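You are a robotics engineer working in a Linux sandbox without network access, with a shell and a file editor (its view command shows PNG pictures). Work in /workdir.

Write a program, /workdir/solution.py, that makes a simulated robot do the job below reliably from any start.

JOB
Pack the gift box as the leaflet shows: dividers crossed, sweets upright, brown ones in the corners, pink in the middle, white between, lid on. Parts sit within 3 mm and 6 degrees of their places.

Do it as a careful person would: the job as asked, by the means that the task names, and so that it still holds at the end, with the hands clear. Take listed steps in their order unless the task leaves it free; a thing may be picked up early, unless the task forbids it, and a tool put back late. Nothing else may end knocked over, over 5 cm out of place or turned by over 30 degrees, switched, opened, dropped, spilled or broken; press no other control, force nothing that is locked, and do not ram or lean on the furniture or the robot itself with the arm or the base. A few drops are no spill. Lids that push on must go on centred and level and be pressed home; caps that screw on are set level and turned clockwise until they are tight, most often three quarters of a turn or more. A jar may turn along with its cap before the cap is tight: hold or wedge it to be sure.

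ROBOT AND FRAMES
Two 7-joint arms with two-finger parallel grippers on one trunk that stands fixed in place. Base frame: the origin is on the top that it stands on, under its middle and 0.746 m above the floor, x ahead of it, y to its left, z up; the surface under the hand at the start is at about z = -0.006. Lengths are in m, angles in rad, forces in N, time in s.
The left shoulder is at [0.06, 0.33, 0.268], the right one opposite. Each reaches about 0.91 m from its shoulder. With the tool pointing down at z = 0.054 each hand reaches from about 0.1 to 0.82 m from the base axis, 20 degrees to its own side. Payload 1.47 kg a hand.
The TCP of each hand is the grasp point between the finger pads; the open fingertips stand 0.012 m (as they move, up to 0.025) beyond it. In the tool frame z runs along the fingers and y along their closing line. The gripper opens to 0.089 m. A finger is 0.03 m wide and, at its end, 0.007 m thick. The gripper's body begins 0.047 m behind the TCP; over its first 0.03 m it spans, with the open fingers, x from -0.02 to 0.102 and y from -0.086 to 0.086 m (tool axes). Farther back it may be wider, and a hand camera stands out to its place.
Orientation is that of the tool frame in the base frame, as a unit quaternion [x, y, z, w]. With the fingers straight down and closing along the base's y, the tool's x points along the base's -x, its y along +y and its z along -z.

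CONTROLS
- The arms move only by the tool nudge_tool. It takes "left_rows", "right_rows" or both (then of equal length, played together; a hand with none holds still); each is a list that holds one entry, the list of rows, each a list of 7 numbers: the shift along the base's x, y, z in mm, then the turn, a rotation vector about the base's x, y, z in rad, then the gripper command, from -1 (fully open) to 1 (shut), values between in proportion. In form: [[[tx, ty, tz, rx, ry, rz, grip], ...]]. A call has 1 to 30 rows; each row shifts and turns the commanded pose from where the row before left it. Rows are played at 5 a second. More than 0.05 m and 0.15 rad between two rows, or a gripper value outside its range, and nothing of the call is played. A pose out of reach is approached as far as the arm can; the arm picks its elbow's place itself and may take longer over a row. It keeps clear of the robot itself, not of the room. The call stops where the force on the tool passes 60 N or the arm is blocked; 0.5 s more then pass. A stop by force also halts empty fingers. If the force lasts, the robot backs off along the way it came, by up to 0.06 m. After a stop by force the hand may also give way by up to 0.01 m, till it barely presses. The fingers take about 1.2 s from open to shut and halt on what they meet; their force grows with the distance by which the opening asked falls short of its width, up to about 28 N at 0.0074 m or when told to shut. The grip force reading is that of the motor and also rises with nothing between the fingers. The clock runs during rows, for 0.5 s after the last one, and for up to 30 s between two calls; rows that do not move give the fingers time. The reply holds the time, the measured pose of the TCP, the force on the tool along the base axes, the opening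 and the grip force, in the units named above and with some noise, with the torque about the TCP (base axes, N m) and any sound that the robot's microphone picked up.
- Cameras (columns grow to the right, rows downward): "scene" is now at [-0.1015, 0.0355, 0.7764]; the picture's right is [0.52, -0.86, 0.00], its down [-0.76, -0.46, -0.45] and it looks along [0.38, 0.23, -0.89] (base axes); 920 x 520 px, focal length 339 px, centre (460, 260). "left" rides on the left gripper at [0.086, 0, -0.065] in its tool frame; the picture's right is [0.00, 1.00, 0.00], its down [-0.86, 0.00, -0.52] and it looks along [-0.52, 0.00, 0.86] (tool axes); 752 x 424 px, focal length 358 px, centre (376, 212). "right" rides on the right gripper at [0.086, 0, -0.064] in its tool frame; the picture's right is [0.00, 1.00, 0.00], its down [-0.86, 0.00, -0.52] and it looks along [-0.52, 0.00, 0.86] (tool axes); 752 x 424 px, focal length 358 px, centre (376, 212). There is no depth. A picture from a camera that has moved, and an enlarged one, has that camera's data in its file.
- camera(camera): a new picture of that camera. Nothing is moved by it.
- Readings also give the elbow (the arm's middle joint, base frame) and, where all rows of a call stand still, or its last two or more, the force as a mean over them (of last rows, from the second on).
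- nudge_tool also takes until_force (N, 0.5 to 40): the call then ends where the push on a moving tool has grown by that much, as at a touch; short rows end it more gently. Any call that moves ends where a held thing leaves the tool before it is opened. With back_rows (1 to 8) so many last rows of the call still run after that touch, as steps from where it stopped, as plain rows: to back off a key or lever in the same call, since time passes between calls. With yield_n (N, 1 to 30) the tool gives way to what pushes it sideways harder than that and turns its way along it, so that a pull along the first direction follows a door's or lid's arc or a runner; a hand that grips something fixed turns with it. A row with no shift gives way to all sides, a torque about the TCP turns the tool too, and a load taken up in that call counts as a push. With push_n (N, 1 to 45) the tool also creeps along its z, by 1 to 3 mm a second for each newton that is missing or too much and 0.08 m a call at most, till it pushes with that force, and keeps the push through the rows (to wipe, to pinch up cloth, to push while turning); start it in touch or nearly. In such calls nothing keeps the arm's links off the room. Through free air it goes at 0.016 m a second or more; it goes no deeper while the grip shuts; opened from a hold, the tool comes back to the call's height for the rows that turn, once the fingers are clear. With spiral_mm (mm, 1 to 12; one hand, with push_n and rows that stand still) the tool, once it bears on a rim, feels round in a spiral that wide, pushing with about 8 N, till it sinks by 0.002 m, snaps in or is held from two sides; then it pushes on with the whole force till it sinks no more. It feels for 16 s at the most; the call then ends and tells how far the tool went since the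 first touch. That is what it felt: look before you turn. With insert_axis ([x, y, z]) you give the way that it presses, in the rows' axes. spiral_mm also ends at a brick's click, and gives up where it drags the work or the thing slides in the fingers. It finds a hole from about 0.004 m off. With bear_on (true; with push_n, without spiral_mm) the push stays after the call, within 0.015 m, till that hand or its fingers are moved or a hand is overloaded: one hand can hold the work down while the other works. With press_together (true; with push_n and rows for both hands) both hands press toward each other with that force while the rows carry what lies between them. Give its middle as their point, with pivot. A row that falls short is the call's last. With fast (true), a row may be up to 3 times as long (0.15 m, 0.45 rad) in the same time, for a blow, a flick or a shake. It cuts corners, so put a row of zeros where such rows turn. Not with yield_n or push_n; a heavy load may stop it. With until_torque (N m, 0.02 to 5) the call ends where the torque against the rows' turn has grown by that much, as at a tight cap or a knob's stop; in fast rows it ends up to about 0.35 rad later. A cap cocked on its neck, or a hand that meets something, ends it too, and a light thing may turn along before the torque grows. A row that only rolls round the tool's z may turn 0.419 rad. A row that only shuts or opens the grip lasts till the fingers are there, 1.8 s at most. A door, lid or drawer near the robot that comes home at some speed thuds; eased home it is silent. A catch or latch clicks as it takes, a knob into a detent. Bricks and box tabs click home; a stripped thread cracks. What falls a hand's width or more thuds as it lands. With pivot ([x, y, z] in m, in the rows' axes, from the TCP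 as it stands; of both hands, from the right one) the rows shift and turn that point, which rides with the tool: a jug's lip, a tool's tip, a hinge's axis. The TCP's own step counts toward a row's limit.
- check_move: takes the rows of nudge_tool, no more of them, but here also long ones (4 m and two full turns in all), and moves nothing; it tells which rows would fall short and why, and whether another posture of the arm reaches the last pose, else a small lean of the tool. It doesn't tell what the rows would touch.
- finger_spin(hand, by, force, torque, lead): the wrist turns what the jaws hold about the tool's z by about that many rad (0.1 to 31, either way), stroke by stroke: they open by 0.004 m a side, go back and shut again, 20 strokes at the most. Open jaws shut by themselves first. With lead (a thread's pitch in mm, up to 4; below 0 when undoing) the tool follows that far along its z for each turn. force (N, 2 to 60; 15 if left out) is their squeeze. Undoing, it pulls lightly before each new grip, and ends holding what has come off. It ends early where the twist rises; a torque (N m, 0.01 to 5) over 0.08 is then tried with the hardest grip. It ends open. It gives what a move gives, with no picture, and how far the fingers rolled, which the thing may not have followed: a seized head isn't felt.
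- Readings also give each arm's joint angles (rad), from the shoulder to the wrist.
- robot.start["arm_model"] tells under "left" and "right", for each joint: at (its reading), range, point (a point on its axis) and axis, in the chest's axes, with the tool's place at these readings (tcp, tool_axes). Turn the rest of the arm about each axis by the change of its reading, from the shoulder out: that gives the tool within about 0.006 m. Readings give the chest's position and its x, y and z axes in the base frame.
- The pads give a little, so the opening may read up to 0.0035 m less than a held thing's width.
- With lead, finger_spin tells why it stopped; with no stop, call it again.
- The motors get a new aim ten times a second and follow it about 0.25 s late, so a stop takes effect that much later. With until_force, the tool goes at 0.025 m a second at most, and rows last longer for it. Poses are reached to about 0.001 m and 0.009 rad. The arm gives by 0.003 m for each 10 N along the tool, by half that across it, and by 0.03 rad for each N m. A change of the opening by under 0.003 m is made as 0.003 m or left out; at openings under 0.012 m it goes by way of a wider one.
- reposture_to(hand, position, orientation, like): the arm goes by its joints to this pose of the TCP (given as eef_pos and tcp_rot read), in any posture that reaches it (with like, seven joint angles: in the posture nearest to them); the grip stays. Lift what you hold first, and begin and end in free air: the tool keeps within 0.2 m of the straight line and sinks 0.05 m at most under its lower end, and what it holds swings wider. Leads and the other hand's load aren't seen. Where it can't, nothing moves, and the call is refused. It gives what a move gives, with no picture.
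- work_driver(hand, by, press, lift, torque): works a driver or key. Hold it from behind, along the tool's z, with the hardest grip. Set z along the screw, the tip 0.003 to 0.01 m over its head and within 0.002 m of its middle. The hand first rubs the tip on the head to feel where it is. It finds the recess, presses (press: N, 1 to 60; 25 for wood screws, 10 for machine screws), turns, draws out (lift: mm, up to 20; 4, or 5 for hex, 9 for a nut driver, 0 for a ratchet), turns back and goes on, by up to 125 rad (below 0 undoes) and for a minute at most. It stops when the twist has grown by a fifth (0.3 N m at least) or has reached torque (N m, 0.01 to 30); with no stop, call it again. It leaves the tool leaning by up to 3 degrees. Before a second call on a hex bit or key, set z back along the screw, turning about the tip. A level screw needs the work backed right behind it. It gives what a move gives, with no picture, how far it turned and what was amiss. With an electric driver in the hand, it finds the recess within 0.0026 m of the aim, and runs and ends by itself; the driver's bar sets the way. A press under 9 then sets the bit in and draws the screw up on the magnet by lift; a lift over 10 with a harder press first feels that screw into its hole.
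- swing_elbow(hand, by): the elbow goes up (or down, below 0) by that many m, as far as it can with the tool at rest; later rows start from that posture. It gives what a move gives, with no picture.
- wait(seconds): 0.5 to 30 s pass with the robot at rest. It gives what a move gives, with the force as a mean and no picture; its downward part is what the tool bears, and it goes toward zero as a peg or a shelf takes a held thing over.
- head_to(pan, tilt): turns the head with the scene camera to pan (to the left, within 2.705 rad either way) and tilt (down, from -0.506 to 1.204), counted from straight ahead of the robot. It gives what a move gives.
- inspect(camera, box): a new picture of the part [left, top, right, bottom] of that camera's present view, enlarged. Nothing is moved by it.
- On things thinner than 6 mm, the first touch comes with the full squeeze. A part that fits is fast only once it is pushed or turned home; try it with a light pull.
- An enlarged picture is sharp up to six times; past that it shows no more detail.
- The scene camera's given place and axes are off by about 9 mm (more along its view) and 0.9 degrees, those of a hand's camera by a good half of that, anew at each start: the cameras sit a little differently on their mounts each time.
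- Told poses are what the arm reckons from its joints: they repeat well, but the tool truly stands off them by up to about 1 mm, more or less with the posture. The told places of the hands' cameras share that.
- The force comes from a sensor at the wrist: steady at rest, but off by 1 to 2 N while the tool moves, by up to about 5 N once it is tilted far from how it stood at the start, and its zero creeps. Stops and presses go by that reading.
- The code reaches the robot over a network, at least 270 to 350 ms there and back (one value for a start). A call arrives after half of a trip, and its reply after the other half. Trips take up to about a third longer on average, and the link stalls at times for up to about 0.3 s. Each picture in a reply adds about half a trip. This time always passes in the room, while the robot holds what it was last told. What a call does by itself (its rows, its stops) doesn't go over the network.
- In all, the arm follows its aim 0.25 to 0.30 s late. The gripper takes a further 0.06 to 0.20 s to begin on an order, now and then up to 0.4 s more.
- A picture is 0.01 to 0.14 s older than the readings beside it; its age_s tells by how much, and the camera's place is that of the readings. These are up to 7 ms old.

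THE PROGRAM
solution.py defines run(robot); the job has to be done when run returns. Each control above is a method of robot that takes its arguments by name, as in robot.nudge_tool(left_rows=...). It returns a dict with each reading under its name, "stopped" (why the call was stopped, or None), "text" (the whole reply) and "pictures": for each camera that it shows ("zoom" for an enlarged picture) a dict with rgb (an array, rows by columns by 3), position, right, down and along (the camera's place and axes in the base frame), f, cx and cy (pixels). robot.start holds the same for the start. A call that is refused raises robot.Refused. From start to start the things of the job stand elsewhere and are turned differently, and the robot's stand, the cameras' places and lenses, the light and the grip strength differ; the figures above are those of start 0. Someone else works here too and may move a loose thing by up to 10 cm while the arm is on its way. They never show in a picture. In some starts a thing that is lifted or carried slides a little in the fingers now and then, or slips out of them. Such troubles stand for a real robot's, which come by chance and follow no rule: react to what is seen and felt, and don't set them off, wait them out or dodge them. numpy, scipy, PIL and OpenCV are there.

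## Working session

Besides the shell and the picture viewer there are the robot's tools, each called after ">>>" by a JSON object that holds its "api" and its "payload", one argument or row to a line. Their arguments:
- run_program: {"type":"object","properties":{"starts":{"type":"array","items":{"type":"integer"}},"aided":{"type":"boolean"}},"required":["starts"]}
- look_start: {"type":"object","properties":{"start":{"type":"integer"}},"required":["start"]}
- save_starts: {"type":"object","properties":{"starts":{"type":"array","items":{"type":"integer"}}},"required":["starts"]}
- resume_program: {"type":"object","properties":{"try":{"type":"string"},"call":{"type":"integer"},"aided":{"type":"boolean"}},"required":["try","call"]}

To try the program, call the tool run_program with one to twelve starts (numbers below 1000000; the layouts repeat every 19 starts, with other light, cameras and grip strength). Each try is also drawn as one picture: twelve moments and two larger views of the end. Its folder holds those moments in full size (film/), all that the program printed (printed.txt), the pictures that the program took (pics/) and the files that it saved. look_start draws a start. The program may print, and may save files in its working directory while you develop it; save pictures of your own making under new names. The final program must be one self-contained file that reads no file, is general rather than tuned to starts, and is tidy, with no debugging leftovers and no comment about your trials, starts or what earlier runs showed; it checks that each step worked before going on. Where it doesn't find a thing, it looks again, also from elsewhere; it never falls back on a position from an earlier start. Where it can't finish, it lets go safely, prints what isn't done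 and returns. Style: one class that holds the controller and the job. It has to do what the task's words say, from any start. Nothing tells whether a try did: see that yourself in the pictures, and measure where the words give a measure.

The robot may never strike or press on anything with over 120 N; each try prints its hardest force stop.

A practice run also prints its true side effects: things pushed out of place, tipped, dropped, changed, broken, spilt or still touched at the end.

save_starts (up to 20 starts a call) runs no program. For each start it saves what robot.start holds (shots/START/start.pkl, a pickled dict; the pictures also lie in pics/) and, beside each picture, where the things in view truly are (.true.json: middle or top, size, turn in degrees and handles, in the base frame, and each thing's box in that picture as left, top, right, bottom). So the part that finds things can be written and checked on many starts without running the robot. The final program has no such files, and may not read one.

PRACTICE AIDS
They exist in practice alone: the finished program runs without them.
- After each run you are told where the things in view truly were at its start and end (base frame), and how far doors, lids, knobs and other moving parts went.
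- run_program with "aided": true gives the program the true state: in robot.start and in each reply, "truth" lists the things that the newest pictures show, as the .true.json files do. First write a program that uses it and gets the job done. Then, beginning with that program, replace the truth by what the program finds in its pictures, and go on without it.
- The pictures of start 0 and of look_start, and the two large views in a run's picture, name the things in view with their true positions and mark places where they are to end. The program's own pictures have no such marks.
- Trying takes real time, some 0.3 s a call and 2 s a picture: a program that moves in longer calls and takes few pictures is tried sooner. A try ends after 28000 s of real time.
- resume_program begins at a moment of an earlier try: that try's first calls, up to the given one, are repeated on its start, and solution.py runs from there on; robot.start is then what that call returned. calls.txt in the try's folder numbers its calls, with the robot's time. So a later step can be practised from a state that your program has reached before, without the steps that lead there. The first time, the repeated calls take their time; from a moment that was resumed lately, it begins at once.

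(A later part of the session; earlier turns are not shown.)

View /workdir/pics/m0.png

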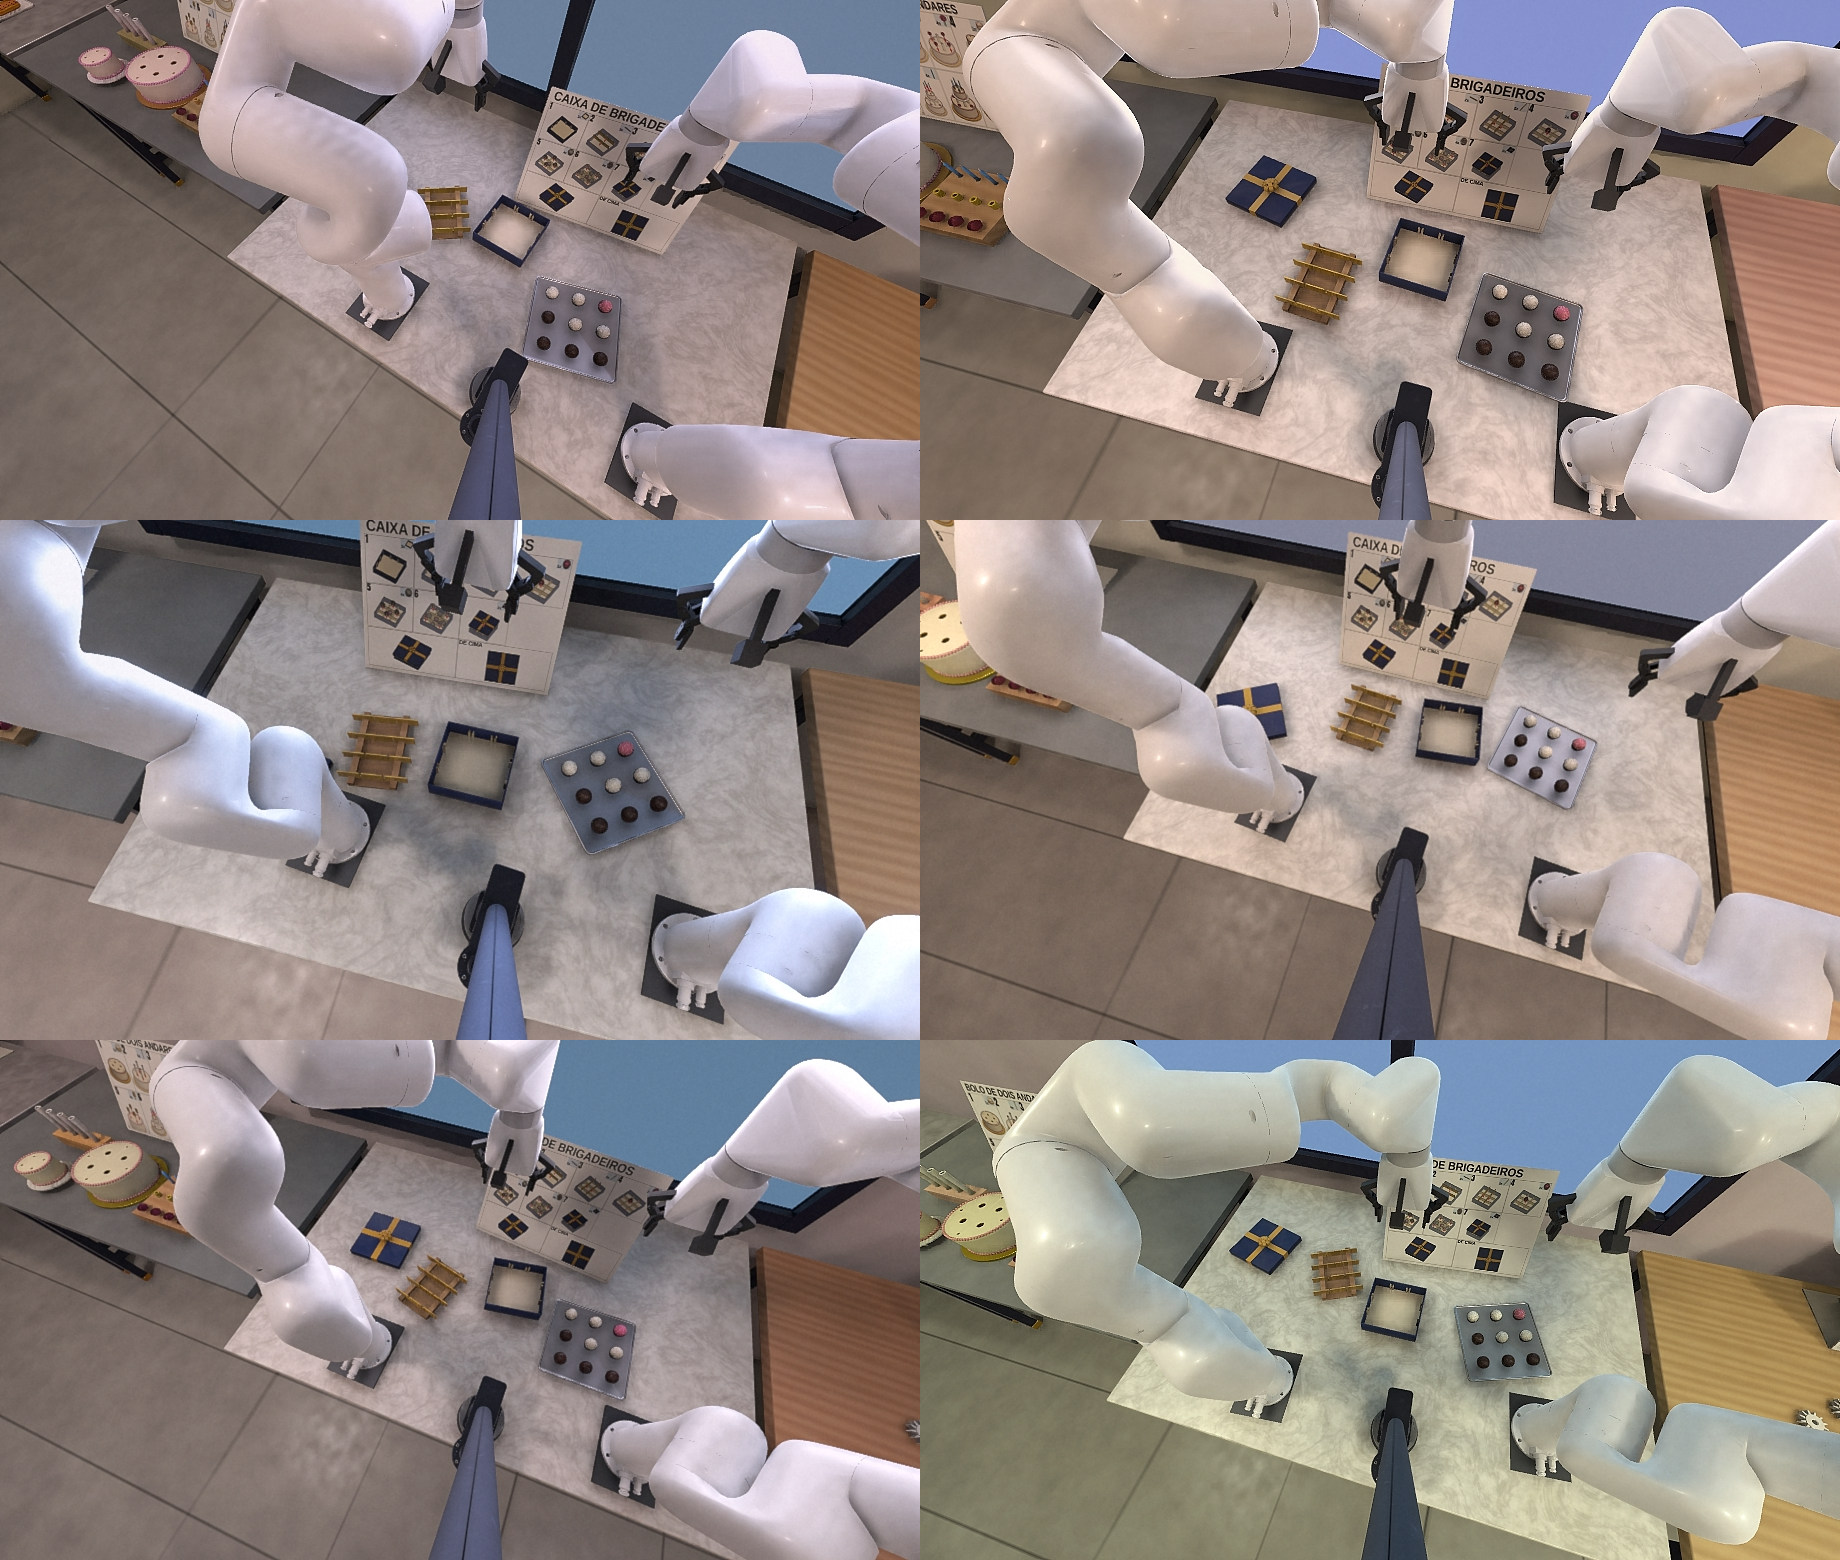

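View /workdir/pics/m6.png

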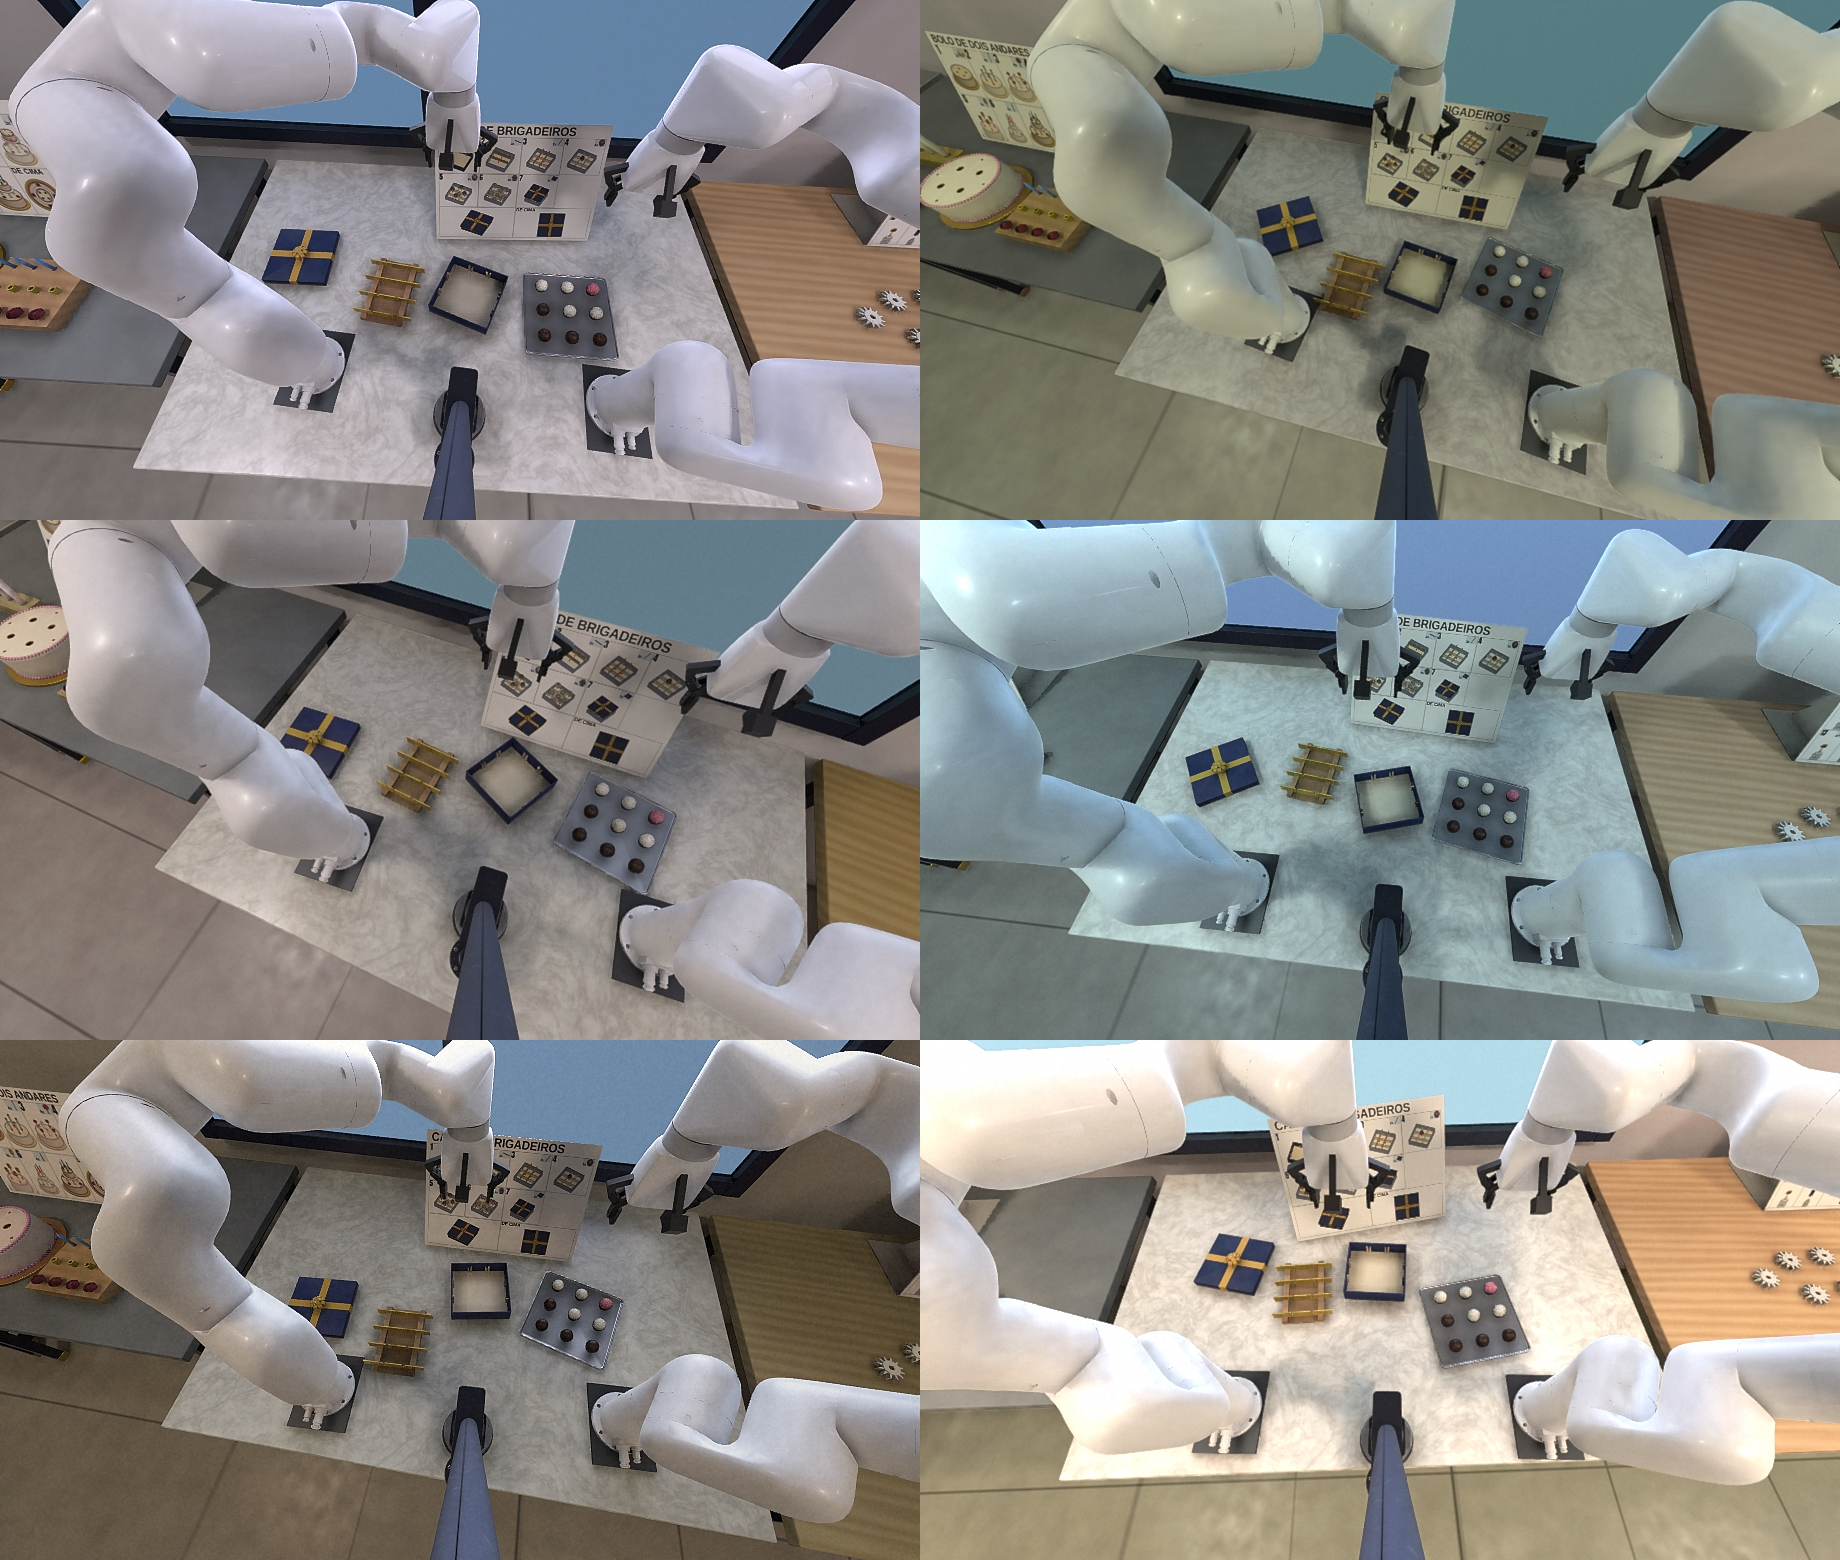

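View /workdir/pics/m12.png

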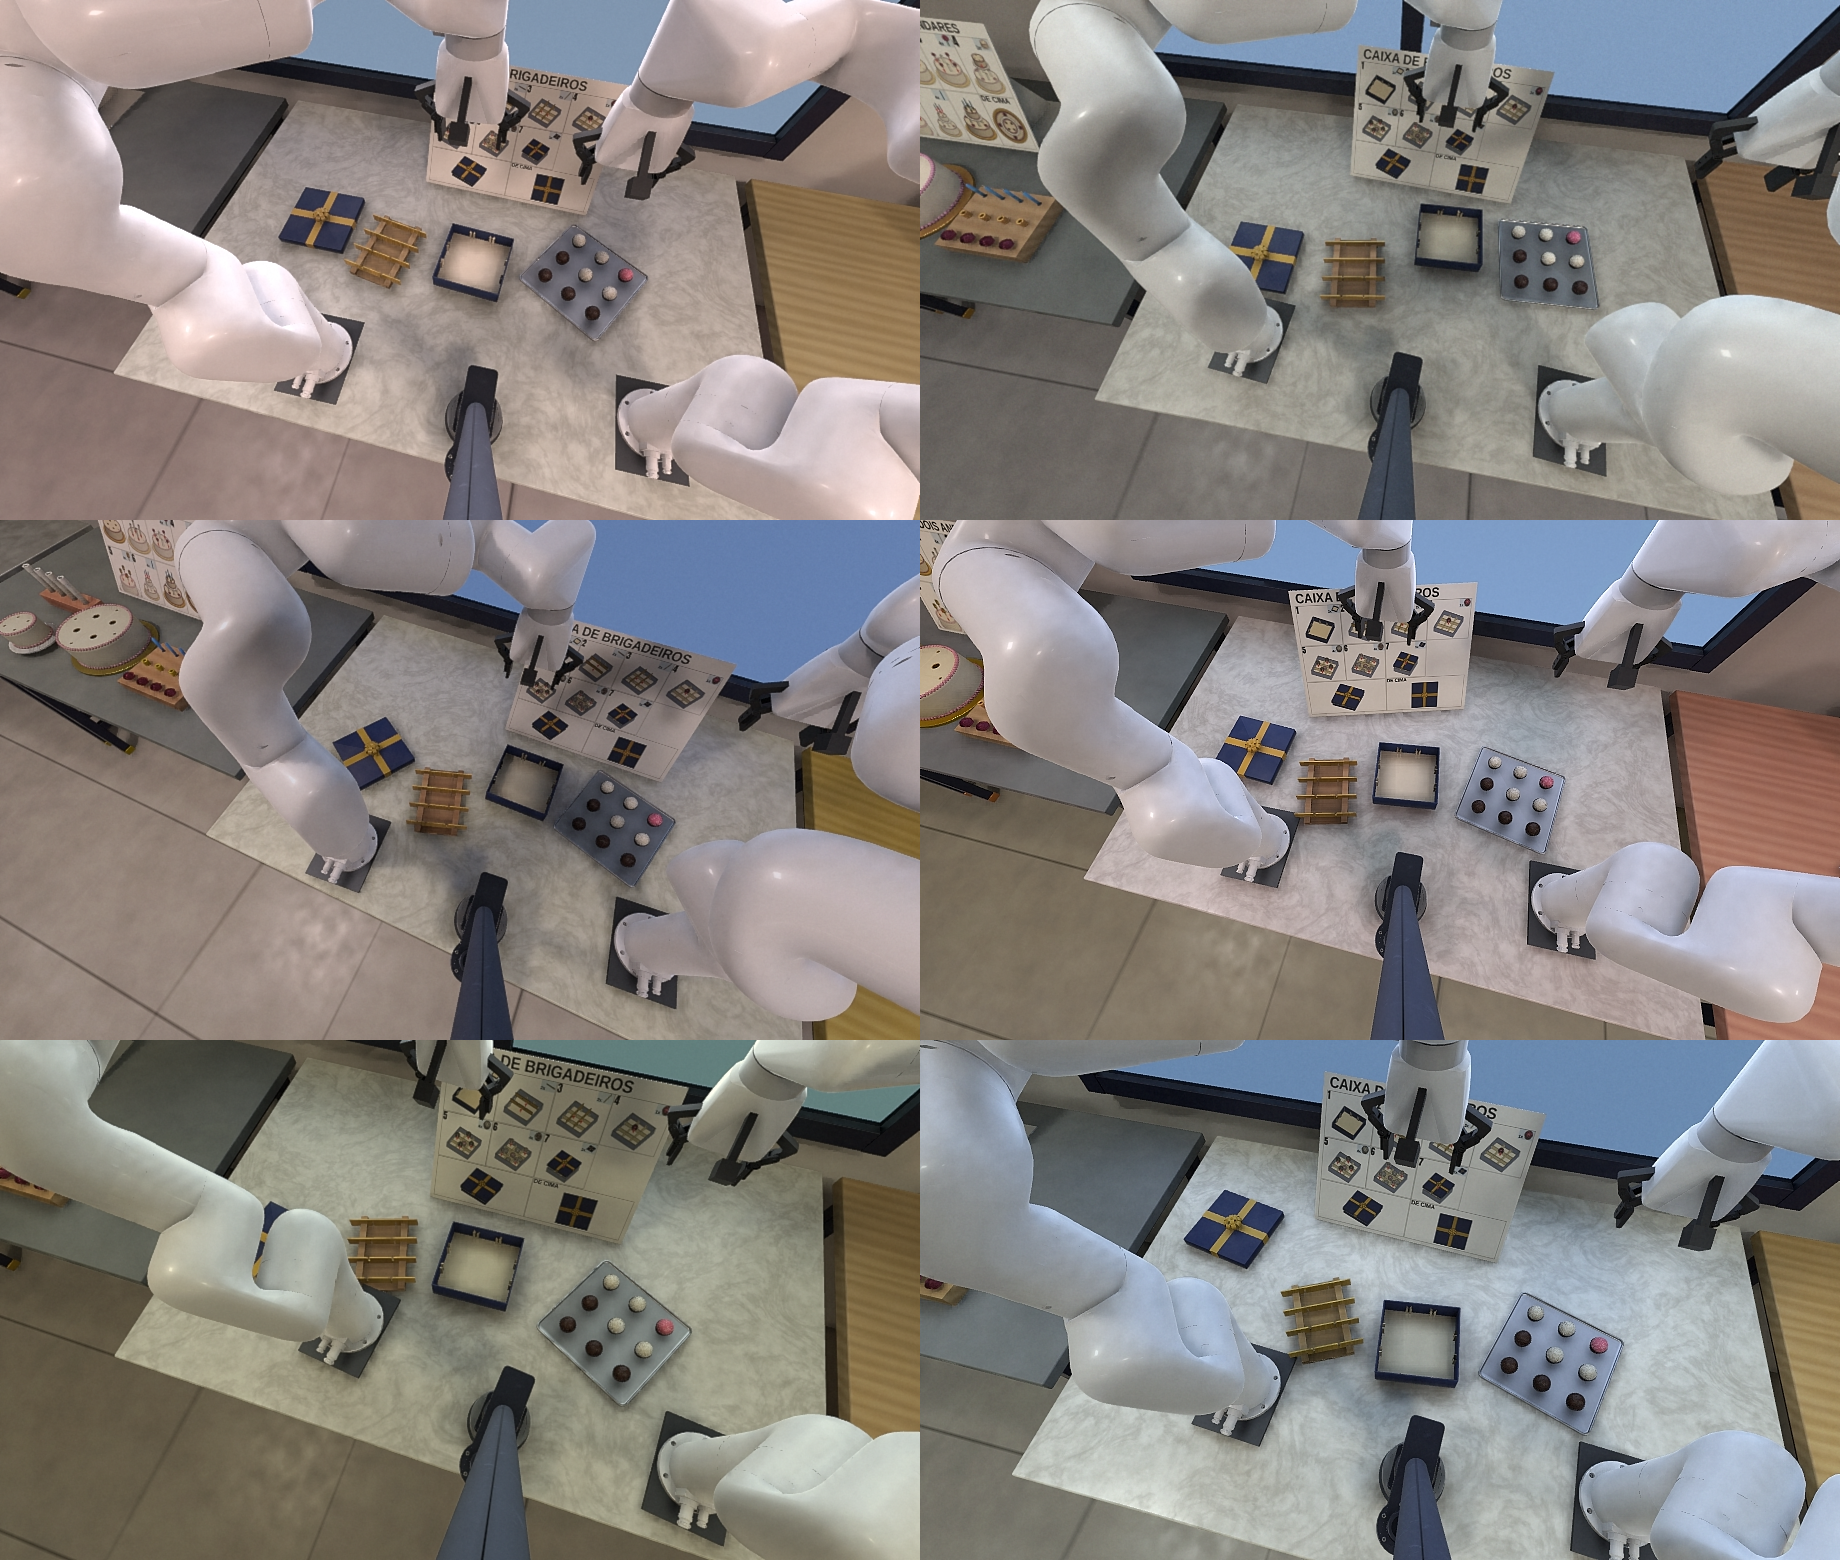

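```bash
mkdir -p /workdir/dev; cd /workdir; cat > dev/base.py <<'EOF'
import numpy as np, json, pickle
from scipy.spatial.transform import Rotation as Rot
DOWN = Rot.from_quat([0,1,0,0])
def Rz(a): return Rot.from_rotvec([0,0,a])
class B:
    def __init__(s, robot):
        s.r=robot; s.last=robot.start
        s.p={h:np.array(robot.start[h+'_eef_pos']) for h in ('left','right')}
        s.q={h:Rot.from_quat(robot.start[h+'_tcp_rot']) for h in ('left','right')}
        s.g={'left':-1,'right':-1}
        s.log=[]
    def rec(s,tag,r):
        s.last=r
        s.log.append((tag,{k:v for k,v in r.items()}))
        return r
    def move(s,h,p=None,q=None,g=None,step=0.04,hold=0,**kw):
        p=s.p[h] if p is None else np.array(p,float); q=s.q[h] if q is None else q
        if g is not None: s.g[h]=g
        d=p-s.p[h]; w=(q*s.q[h].inv()).as_rotvec()
        n=int(max(1,np.ceil(np.linalg.norm(d)/step),np.ceil(np.linalg.norm(w)/0.14)))
        rows=[list(map(float,list(d/n*1000)+list(w/n)+[s.g[h]]))]*n+[[0,0,0,0,0,0,float(s.g[h])]]*hold
        for i in range(0,len(rows),30):
            r=s.r.nudge_tool(**{h+'_rows':[rows[i:i+30]]},**kw)
        s.p[h]=p; s.q[h]=q
        s.rec('move',r)
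        print('move',h,np.round(p,4),'->',r[h+'_eef_pos'],r[h+'_tcp_rot'],r[h+'_ft_force'],r[h+'_opening'],r[h+'_grasp_force'],r['stopped'],r['time_s'],list(r.get('pictures',{}).keys()))
        if r['stopped']: s.p[h]=np.array(r[h+'_eef_pos'])
        return r
    def cam(s,c,tag=''):
        return s.rec('cam '+tag,s.r.camera(camera=c))
    def zoom(s,c,box,tag=''):
        return s.rec('zoom '+tag,s.r.inspect(camera=c,box=[int(b) for b in box]))
    def save(s):
        pickle.dump(s.log,open('log.pkl','wb'))
def proj(pic,P):
    d=np.asarray(P)-pic['position']
    z=d@pic['along']
    return np.stack([pic['cx']+pic['f']*(d@pic['right'])/z,pic['cy']+pic['f']*(d@pic['down'])/z],-1)
EOF
cat dev/base.py > solution.py; cat >> solution.py <<'EOF'
def run(robot):
    b=B(robot)
    T=robot.start['truth']
    print(T)
    if isinstance(T,dict): T=T.get('things',T)
    th={}
    for t in T: th.setdefault(t['name'],[]).append(t)
    r=b.move('left',[0.35,0.40,0.30]); print(r['text'])
    b.move('right',[0.35,-0.40,0.30])
    r=b.cam('scene'); print(r['text']); pic=r['pictures']['scene']
    def z(P,w,tag):
        u=proj(pic,P); h=w*520/920
        r=b.zoom('scene',[u[0]-w,u[1]-h,u[0]+w,u[1]+h],tag); print(r['text'],{k:(v if k!='rgb' else v.shape) for k,v in r['pictures']['zoom'].items()})
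    z(np.array(th['leaflet'][0]['centre'])+[0,0,0.01],120,'leaflet')
    z(th['gift box'][0]['centre'],80,'box')
    z(th['gold divider'][1]['centre'],80,'div')
    z(th['coconut sweet'][0]['centre'],80,'sw')
    bc=np.array(th['gift box'][0]['centre']); by=np.radians(th['gift box'][0]['yaw']+90)
    dc=np.array(th['gold divider'][1]['centre']); dy=np.radians(th['gold divider'][0]['yaw']+90)
    lc=np.array(th['gift box lid'][0]['centre'])
    b.move('left',[lc[0],lc[1],0.12]); b.cam('left')
    b.move('left',[lc[0],lc[1],0.06]); b.cam('left'); b.zoom('left',[276,180,476,340])
    b.move('left',[lc[0],lc[1],0.12])
    b.move('left',[dc[0]+0.02,dc[1],0.12],Rz(dy)*DOWN); b.cam('left')
    b.move('left',[dc[0]+0.02,dc[1],0.06],Rz(dy)*DOWN); b.cam('left')
    b.move('left',[dc[0]+0.02,dc[1],0.14],Rz(dy)*DOWN)
    b.move('left',[bc[0],bc[1],0.14],Rz(by)*DOWN); b.cam('left')
    b.move('left',[bc[0],bc[1],0.07],Rz(by)*DOWN,g=1,hold=5); b.cam('left')
    b.move('left',[bc[0],bc[1],0.2],Rz(by)*DOWN)
    b.move('left',[0.35,0.40,0.30])
    sc=np.array(th['coconut sweet'][0]['centre'])
    b.move('right',[sc[0],sc[1],0.14]); b.cam('right')
    b.move('right',[sc[0]+0.05,sc[1],0.06]); b.cam('right')
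    b.move('right',[sc[0]+0.05,sc[1],0.2])
    le=np.array(th['leaflet'][0]['centre'])
    b.move('right',[le[0]-0.2,le[1],0.28],Rot.from_rotvec([0,-0.35,0])*DOWN); b.cam('right')
    b.save()
EOF
```

```text
(no output)
```

>>> {"api": "run_program", "payload": {
  "starts": [4],
  "aided": true
}}

```text
start 4: the program ran to its end; ended at 44 s after 31 calls; force stops 0; side effects: none; picture: runs/002_start4/film.png
truly, at the start (base frame, m): gift box middle [0.355, 0.027, 0.011], turned -81.0 degrees; gold divider middle [0.211, 0.264, 0.008], turned -105.0 degrees; gold divider middle [0.255, 0.252, 0.008], turned -105.0 degrees; gold divider middle [0.298, 0.24, 0.008], turned -105.0 degrees; gold divider middle [0.341, 0.228, 0.008], turned -105.0 degrees; chocolate sweet middle [0.206, -0.134, 0.011], turned 146.0 degrees; chocolate sweet middle [0.207, -0.198, 0.011], turned -167.0 degrees; chocolate sweet middle [0.208, -0.262, 0.011], turned -120.0 degrees; chocolate sweet middle [0.27, -0.134, 0.011], turned -73.0 degrees; coconut sweet middle [0.271, -0.198, 0.011], turned -26.0 degrees; coconut sweet middle [0.272, -0.262, 0.011], turned 21.0 degrees; coconut sweet middle [0.334, -0.133, 0.011], turned 68.0 degrees; coconut sweet middle [0.335, -0.197, 0.011], turned 115.0 degrees; strawberry sweet middle [0.336, -0.261, 0.011], turned 162.0 degrees; gift box lid middle [0.374, 0.439, 0.011], turned -89.0 degrees; leaflet middle [0.592, -0.012, 0.124], turned -96.0 degrees
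truly, at the end (base frame, m): gift box middle [0.355, 0.027, 0.011], turned -81.0 degrees; gold divider middle [0.211, 0.264, 0.008], turned -105.0 degrees; gold divider middle [0.255, 0.252, 0.008], turned -105.0 degrees; gold divider middle [0.298, 0.24, 0.008], turned -105.0 degrees; gold divider middle [0.341, 0.228, 0.008], turned -105.0 degrees; chocolate sweet middle [0.206, -0.134, 0.011], turned 146.0 degrees; chocolate sweet middle [0.207, -0.198, 0.011], turned -167.0 degrees; chocolate sweet middle [0.208, -0.262, 0.011], turned -120.0 degrees; chocolate sweet middle [0.27, -0.134, 0.011], turned -73.0 degrees; coconut sweet middle [0.271, -0.198, 0.011], turned -26.0 degrees; coconut sweet middle [0.272, -0.262, 0.011], turned 21.0 degrees; coconut sweet middle [0.334, -0.133, 0.011], turned 68.0 degrees; coconut sweet middle [0.335, -0.197, 0.011], turned 115.0 degrees; strawberry sweet middle [0.336, -0.261, 0.011], turned 162.0 degrees; gift box lid middle [0.44, 0.386, 0.011], turned -88.0 degrees; leaflet middle [0.592, -0.012, 0.124], turned -96.0 degrees
'along': array([ 0.4107,  0.1605, -0.8976]), 'f': 1811.8, 'cx': 128.6, 'cy': 348.6, 'age_s': 0.039, 'rgb': (520, 920, 3)}
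5.71 times; it has an f, cx and cy of its own {'position': array([-0.0969,  0.0247,  0.7758]), 'right': array([ 0.3639, -0.9314,  0.    ]), 'down': array([-0.836 , -0.3266, -0.4409]), 'along': array([ 0.4107,  0.1605, -0.8976]), 'f': 1811.8, 'cx': 637.1, 'cy': 325.7, 'age_s': 0.045, 'rgb': (520, 920, 3)}
5.75 times; it has an f, cx and cy of its own {'position': array([-0.0969,  0.0247,  0.7758]), 'right': array([ 0.3639, -0.9314,  0.    ]), 'down': array([-0.836 , -0.3266, -0.4409]), 'along': array([ 0.4107,  0.1605, -0.8976]), 'f': 1823.1, 'cx': -310.5, 'cy': 30.0, 'age_s': 0.05, 'rgb': (520, 920, 3)}
move left [0.374 0.439 0.12 ] -> [0.3745, 0.4376, 0.1202] [0.0, 1.0, -0.001, -0.002] [0.2, 0.3, 0.5] 0.0888 0.1 None 10.6 []
move left [0.374 0.439 0.06 ] -> [0.3747, 0.4377, 0.0596] [0.0, 1.0, 0.0, -0.001] [-0.2, -0.3, 0.0] 0.0888 0.0 None 12.5 []
move left [0.374 0.439 0.12 ] -> [0.3742, 0.438, 0.1193] [-0.001, 1.0, 0.0, 0.001] [0.1, -0.3, -0.2] 0.0888 0.1 None 14.9 []
move left [0.275 0.252 0.12 ] -> [0.2763, 0.2515, 0.1203] [0.13, 0.991, -0.001, -0.001] [0.1, -0.2, 0.0] 0.0888 0.1 None 17.8 []
move left [0.275 0.252 0.06 ] -> [0.2757, 0.2516, 0.0599] [0.13, 0.991, 0.0, -0.002] [0.0, 0.1, 0.2] 0.0888 0.0 None 19.7 []
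move left [0.275 0.252 0.14 ] -> [0.2762, 0.2513, 0.1401] [0.13, 0.991, -0.001, 0.001] [-0.4, 0.1, -0.1] 0.0888 0.0 None 21.8 []
move left [0.355 0.027 0.14 ] -> [0.355, 0.0252, 0.1398] [-0.077, 0.997, 0.001, -0.001] [-0.2, -0.3, 0.6] 0.0888 0.0 None 23.9 []
move left [0.355 0.027 0.07 ] -> [0.3548, 0.026, 0.0699] [-0.077, 0.997, 0.001, 0.0] [0.0, -0.3, 0.0] 0.0 22.8 None 27.5 []
move left [0.355 0.027 0.2  ] -> [0.355, 0.0261, 0.1999] [-0.077, 0.997, 0.0, 0.001] [-0.3, -0.7, 0.5] 0.0 23.0 None 29.8 []
move left [0.35 0.4  0.3 ] -> [0.35, 0.3994, 0.2997] [-0.077, 0.997, -0.001, 0.0] [0.1, -0.1, 0.2] 0.0 22.5 None 32.7 []
move right [ 0.271 -0.198  0.14 ] -> [0.2717, -0.1969, 0.1393] [0.0, 1.0, -0.003, 0.0] [0.6, 0.1, 0.4] 0.0888 0.0 None 35.0 []
move right [ 0.321 -0.198  0.06 ] -> [0.3207, -0.1975, 0.0594] [0.0, 1.0, 0.0, 0.0] [0.1, 0.3, 0.0] 0.0888 0.1 None 37.8 []
move right [ 0.321 -0.198  0.2  ] -> [0.321, -0.1981, 0.2002] [-0.001, 1.0, 0.001, 0.002] [0.3, 0.3, 0.0] 0.0888 0.0 None 40.1 []
move right [ 0.392 -0.012  0.28 ] -> [0.392, -0.0126, 0.279] [0.001, 0.984, 0.0, 0.176] [0.3, 0.7, -0.1] 0.0888 0.0 None 42.9 []
```

```bash
cd /workdir; ls runs/002_start4 runs/002_start4/pics; cat runs/002_start4/calls.txt | cut -c1-200; cut -c1-400 runs/002_start4/printed.txt | head -70
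```

```text
runs/002_start4:
calls.txt
film
film.png
log.pkl
pics
printed.txt
solution.py

runs/002_start4/pics:
000_left.json
000_left.png
000_right.json
000_right.png
000_scene.json
000_scene.png
004_scene.json
004_scene.png
005_zoom.json
005_zoom.png
006_zoom.json
006_zoom.png
007_zoom.json
007_zoom.png
008_zoom.json
008_zoom.png
010_left.json
010_left.png
013_left.json
013_left.png
014_zoom.json
014_zoom.png
018_left.json
018_left.png
020_left.json
020_left.png
024_left.json
024_left.png
026_left.json
026_left.png
032_right.json
032_right.png
034_right.json
034_right.png
038_right.json
038_right.png
1 3.1 s nudge_tool
2 5.8 s nudge_tool
3 6.2 s camera
4 6.8 s inspect
5 7.3 s inspect
6 7.9 s inspect
7 8.5 s inspect
8 10.6 s nudge_tool
9 11.0 s camera
10 12.5 s nudge_tool
11 12.8 s camera
12 13.4 s inspect
13 14.9 s nudge_tool
14 17.8 s nudge_tool
15 18.1 s camera
16 19.7 s nudge_tool
17 20.1 s camera
18 21.8 s nudge_tool
19 23.9 s nudge_tool
20 24.3 s camera
21 27.5 s nudge_tool
22 27.9 s camera
23 29.8 s nudge_tool
24 32.7 s nudge_tool
25 35.0 s nudge_tool
26 35.3 s camera
27 37.8 s nudge_tool
28 38.2 s camera
29 40.1 s nudge_tool
30 42.9 s nudge_tool
31 43.3 s camera
[{'name': 'gift box', 'centre': [0.355, 0.027, 0.011], 'size': [0.15, 0.15, 0.04], 'yaw': -81.0, 'tilt': 0, 'foot_top_z': [-0.009, 0.031]}, {'name': 'gold divider', 'centre': [0.211, 0.264, 0.008], 'size': [0.142, 0.002, 0.022], 'yaw': -105.0, 'tilt': 0, 'foot_top_z': [-0.003, 0.019]}, {'name': 'gold divider', 'centre': [0.255, 0.252, 0.008], 'size': [0.142, 0.002, 0.022], 'yaw': -105.0, 'tilt': 0
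move left [0.35 0.4  0.3 ] -> [0.351, 0.3988, 0.3] [-0.001, 1.0, 0.0, 0.0] [0.0, -0.2, 0.0] 0.0888 0.0 None 3.1 []
time_s: 3.1
left_eef_pos: [0.351, 0.3988, 0.3]
left_tcp_rot: [-0.001, 1.0, 0.0, 0.0]
left_ft_force: [0.0, -0.2, 0.0]
left_moment: [0.02, 0.0, 0.0]
left_opening: 0.0888
left_grasp_force: 0.0
left_joint angles: [0.579, -0.78, -0.572, 2.365, -0.393, 1.478, -2.951]
left_elbow: [-0.071, 0.4488, 0.507]
right_eef_pos: [0.4062, -0.2216, 0.3003]
right_tcp_rot: [0.0, 1.0, 0.0, 0.0]
right_ft_force: [0.1, -0.2, -0.1]
right_moment: [0.03, 0.01, 0.0]
right_opening: 0.0888
right_grasp_force: 0.0
right_joint angles: [1.127, -0.525, -0.658, 2.21, -0.318, 1.372, -2.539]
right_elbow: [0.0421, -0.4439, 0.5419]
left joints allow a turn about the tool's z of: [1.222, -6.283]
chest position: [0.0001, -0.0002, 0.268]
chest axes: [[1.0, 0.0, 0.0], [0.0, 1.0, 0.0], [0.0, 0.0, 1.0]]
head pan, tilt: [0.372, 1.114]
move right [ 0.35 -0.4   0.3 ] -> [0.3508, -0.3997, 0.3005] [-0.001, 1.0, 0.0, 0.0] [0.1, 0.2, -0.2] 0.0888 0.1 None 5.8 []
taken
3.82 times; it has an f, cx and cy of its own {'position': array([-0.0969,  0.0247,  0.7758]), 'right': array([ 0.3639, -0.9314,  0.    ]), 'down': array([-0.836 , -0.3266, -0.4409]), 'along': array([ 0.4107,  0.1605, -0.8976]), 'f': 1212.3, 'cx': 58.5, 'cy': 661.5, 'age_s': 0.034, 'rgb': (520, 920, 3)}
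5.71 times; it has an f, cx and cy of its own {'position': array([-0.0969,  0.0247,  0.7758]), 'right': array([ 0.3639, -0.9314,  0.    ]), 'down': array([-0.836 , -0.3266, -0.4409]), 'along': array([ 0.4107,  0.1605, -0.8976]), 'f': 1811.8, 'cx': 128.6, 'cy': 348.6, 'age_s': 0.039, 'rgb': (520, 920, 3)}
5.71 times; it has an f, cx and cy of its own {'position': array([-0.0969,  0.0247,  0.7758]), 'right': array([ 0.3639, -0.9314,  0.    ]), 'down': array([-0.836 , -0.3266, -0.4409]), 'along': array([ 0.4107,  0.1605, -0.8976]), 'f': 1811.8, 'cx': 637.1, 'cy': 325.7, 'age_s': 0.045, 'rgb': (520, 920, 3)}
5.75 times; it has an f, cx and cy of its own {'position': array([-0.0969,  0.0247,  0.7758]), 'right': array([ 0.3639, -0.9314,  0.    ]), 'down': array([-0.836 , -0.3266, -0.4409]), 'along': array([ 0.4107,  0.1605, -0.8976]), 'f': 1823.1, 'cx': -310.5, 'cy': 30.0, 'age_s': 0.05, 'rgb': (520, 920, 3)}
move left [0.374 0.439 0.12 ] -> [0.3745, 0.4376, 0.1202] [0.0, 1.0, -0.001, -0.002] [0.2, 0.3, 0.5] 0.0888 0.1 None 10.6 []
move left [0.374 0.439 0.06 ] -> [0.3747, 0.4377, 0.0596] [0.0, 1.0, 0.0, -0.001] [-0.2, -0.3, 0.0] 0.0888 0.0 None 12.5 []
move left [0.374 0.439 0.12 ] -> [0.3742, 0.438, 0.1193] [-0.001, 1.0, 0.0, 0.001] [0.1, -0.3, -0.2] 0.0888 0.1 None 14.9 []
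move left [0.275 0.252 0.12 ] -> [0.2763, 0.2515, 0.1203] [0.13, 0.991, -0.001, -0.001] [0.1, -0.2, 0.0] 0.0888 0.1 None 17.8 []
move left [0.275 0.252 0.06 ] -> [0.2757, 0.2516, 0.0599] [0.13, 0.991, 0.0, -0.002] [0.0, 0.1, 0.2] 0.0888 0.0 None 19.7 []
move left [0.275 0.252 0.14 ] -> [0.2762, 0.2513, 0.1401] [0.13, 0.991, -0.001, 0.001] [-0.4, 0.1, -0.1] 0.0888 0.0 None 21.8 []
move left [0.355 0.027 0.14 ] -> [0.355, 0.0252, 0.1398] [-0.077, 0.997, 0.001, -0.001] [-0.2, -0.3, 0.6] 0.0888 0.0 None 23.9 []
move left [0.355 0.027 0.07 ] -> [0.3548, 0.026, 0.0699] [-0.077, 0.997, 0.001, 0.0] [0.0, -0.3, 0.0] 0.0 22.8 None 27.5 []
move left [0.355 0.027 0.2  ] -> [0.355, 0.0261, 0.1999] [-0.077, 0.997, 0.0, 0.001] [-0.3, -0.7, 0.5] 0.0 23.0 None 29.8 []
move left [0.35 0.4  0.3 ] -> [0.35, 0.3994, 0.2997] [-0.077, 0.997, -0.001, 0.0] [0.1, -0.1, 0.2] 0.0 22.5 None 32.7 []
move right [ 0.271 -0.198  0.14 ] -> [0.2717, -0.1969, 0.1393] [0.0, 1.0, -0.003, 0.0] [0.6, 0.1, 0.4] 0.0888 0.0 None 35.0 []
move right [ 0.321 -0.198  0.06 ] -> [0.3207, -0.1975, 0.0594] [0.0, 1.0, 0.0, 0.0] [0.1, 0.3, 0.0] 0.0888 0.1 None 37.8 []
move right [ 0.321 -0.198  0.2  ] -> [0.321, -0.1981, 0.2002] [-0.001, 1.0, 0.001, 0.002] [0.3, 0.3, 0.0] 0.0888 0.0 None 40.1 []
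move right [ 0.392 -0.012  0.28 ] -> [0.392, -0.0126, 0.279] [0.001, 0.984, 0.0, 0.176] [0.3, 0.7, -0.1] 0.0888 0.0 None 42.9 []
```

View /workdir/runs/002_start4/film.png

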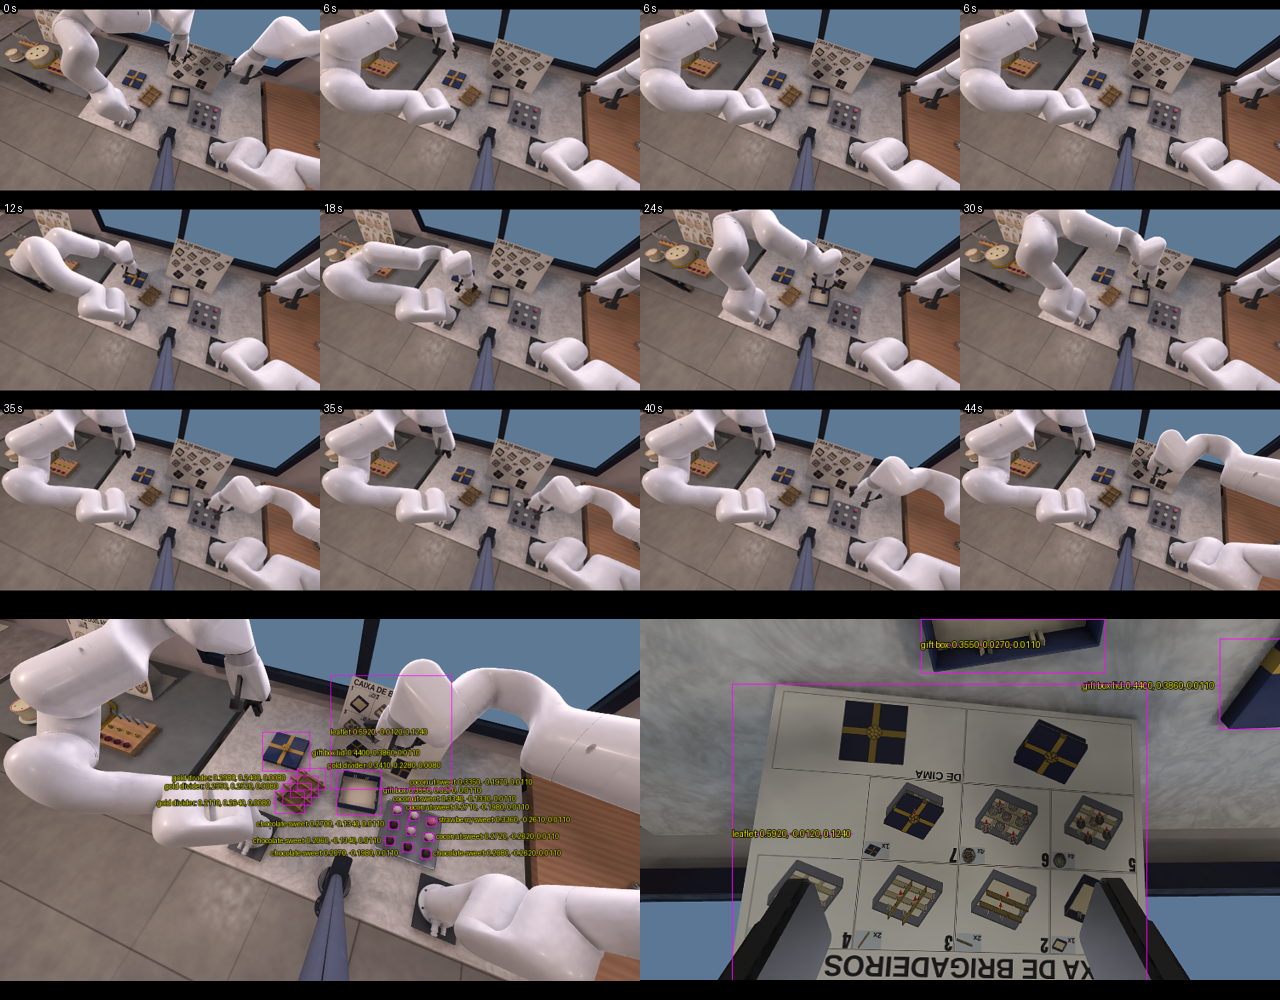

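```bash
cd /workdir; cat > dev/mont.py <<'EOF'
import sys
from PIL import Image, ImageDraw
out=sys.argv[1]; fs=sys.argv[2:]
ims=[Image.open(f).convert('RGB') for f in fs]
w=max(i.width for i in ims); h=max(i.height for i in ims)
n=2 if len(ims)>1 else 1
M=Image.new('RGB',(w*n,h*((len(ims)+n-1)//n)))
for k,(i,f) in enumerate(zip(ims,fs)):
    ImageDraw.Draw(i).text((3,3),f.split('/')[-1],fill=(255,255,0))
    M.paste(i,((k%n)*w,(k//n)*h))
M.save(out)
EOF
P=runs/002_start4/pics; python dev/mont.py pics/a.png $P/00[5-8]_zoom.png;  python dev/mont.py pics/b.png $P/01[0348]*.png $P/02*.png $P/03*.png
```

```text
(no output)
```

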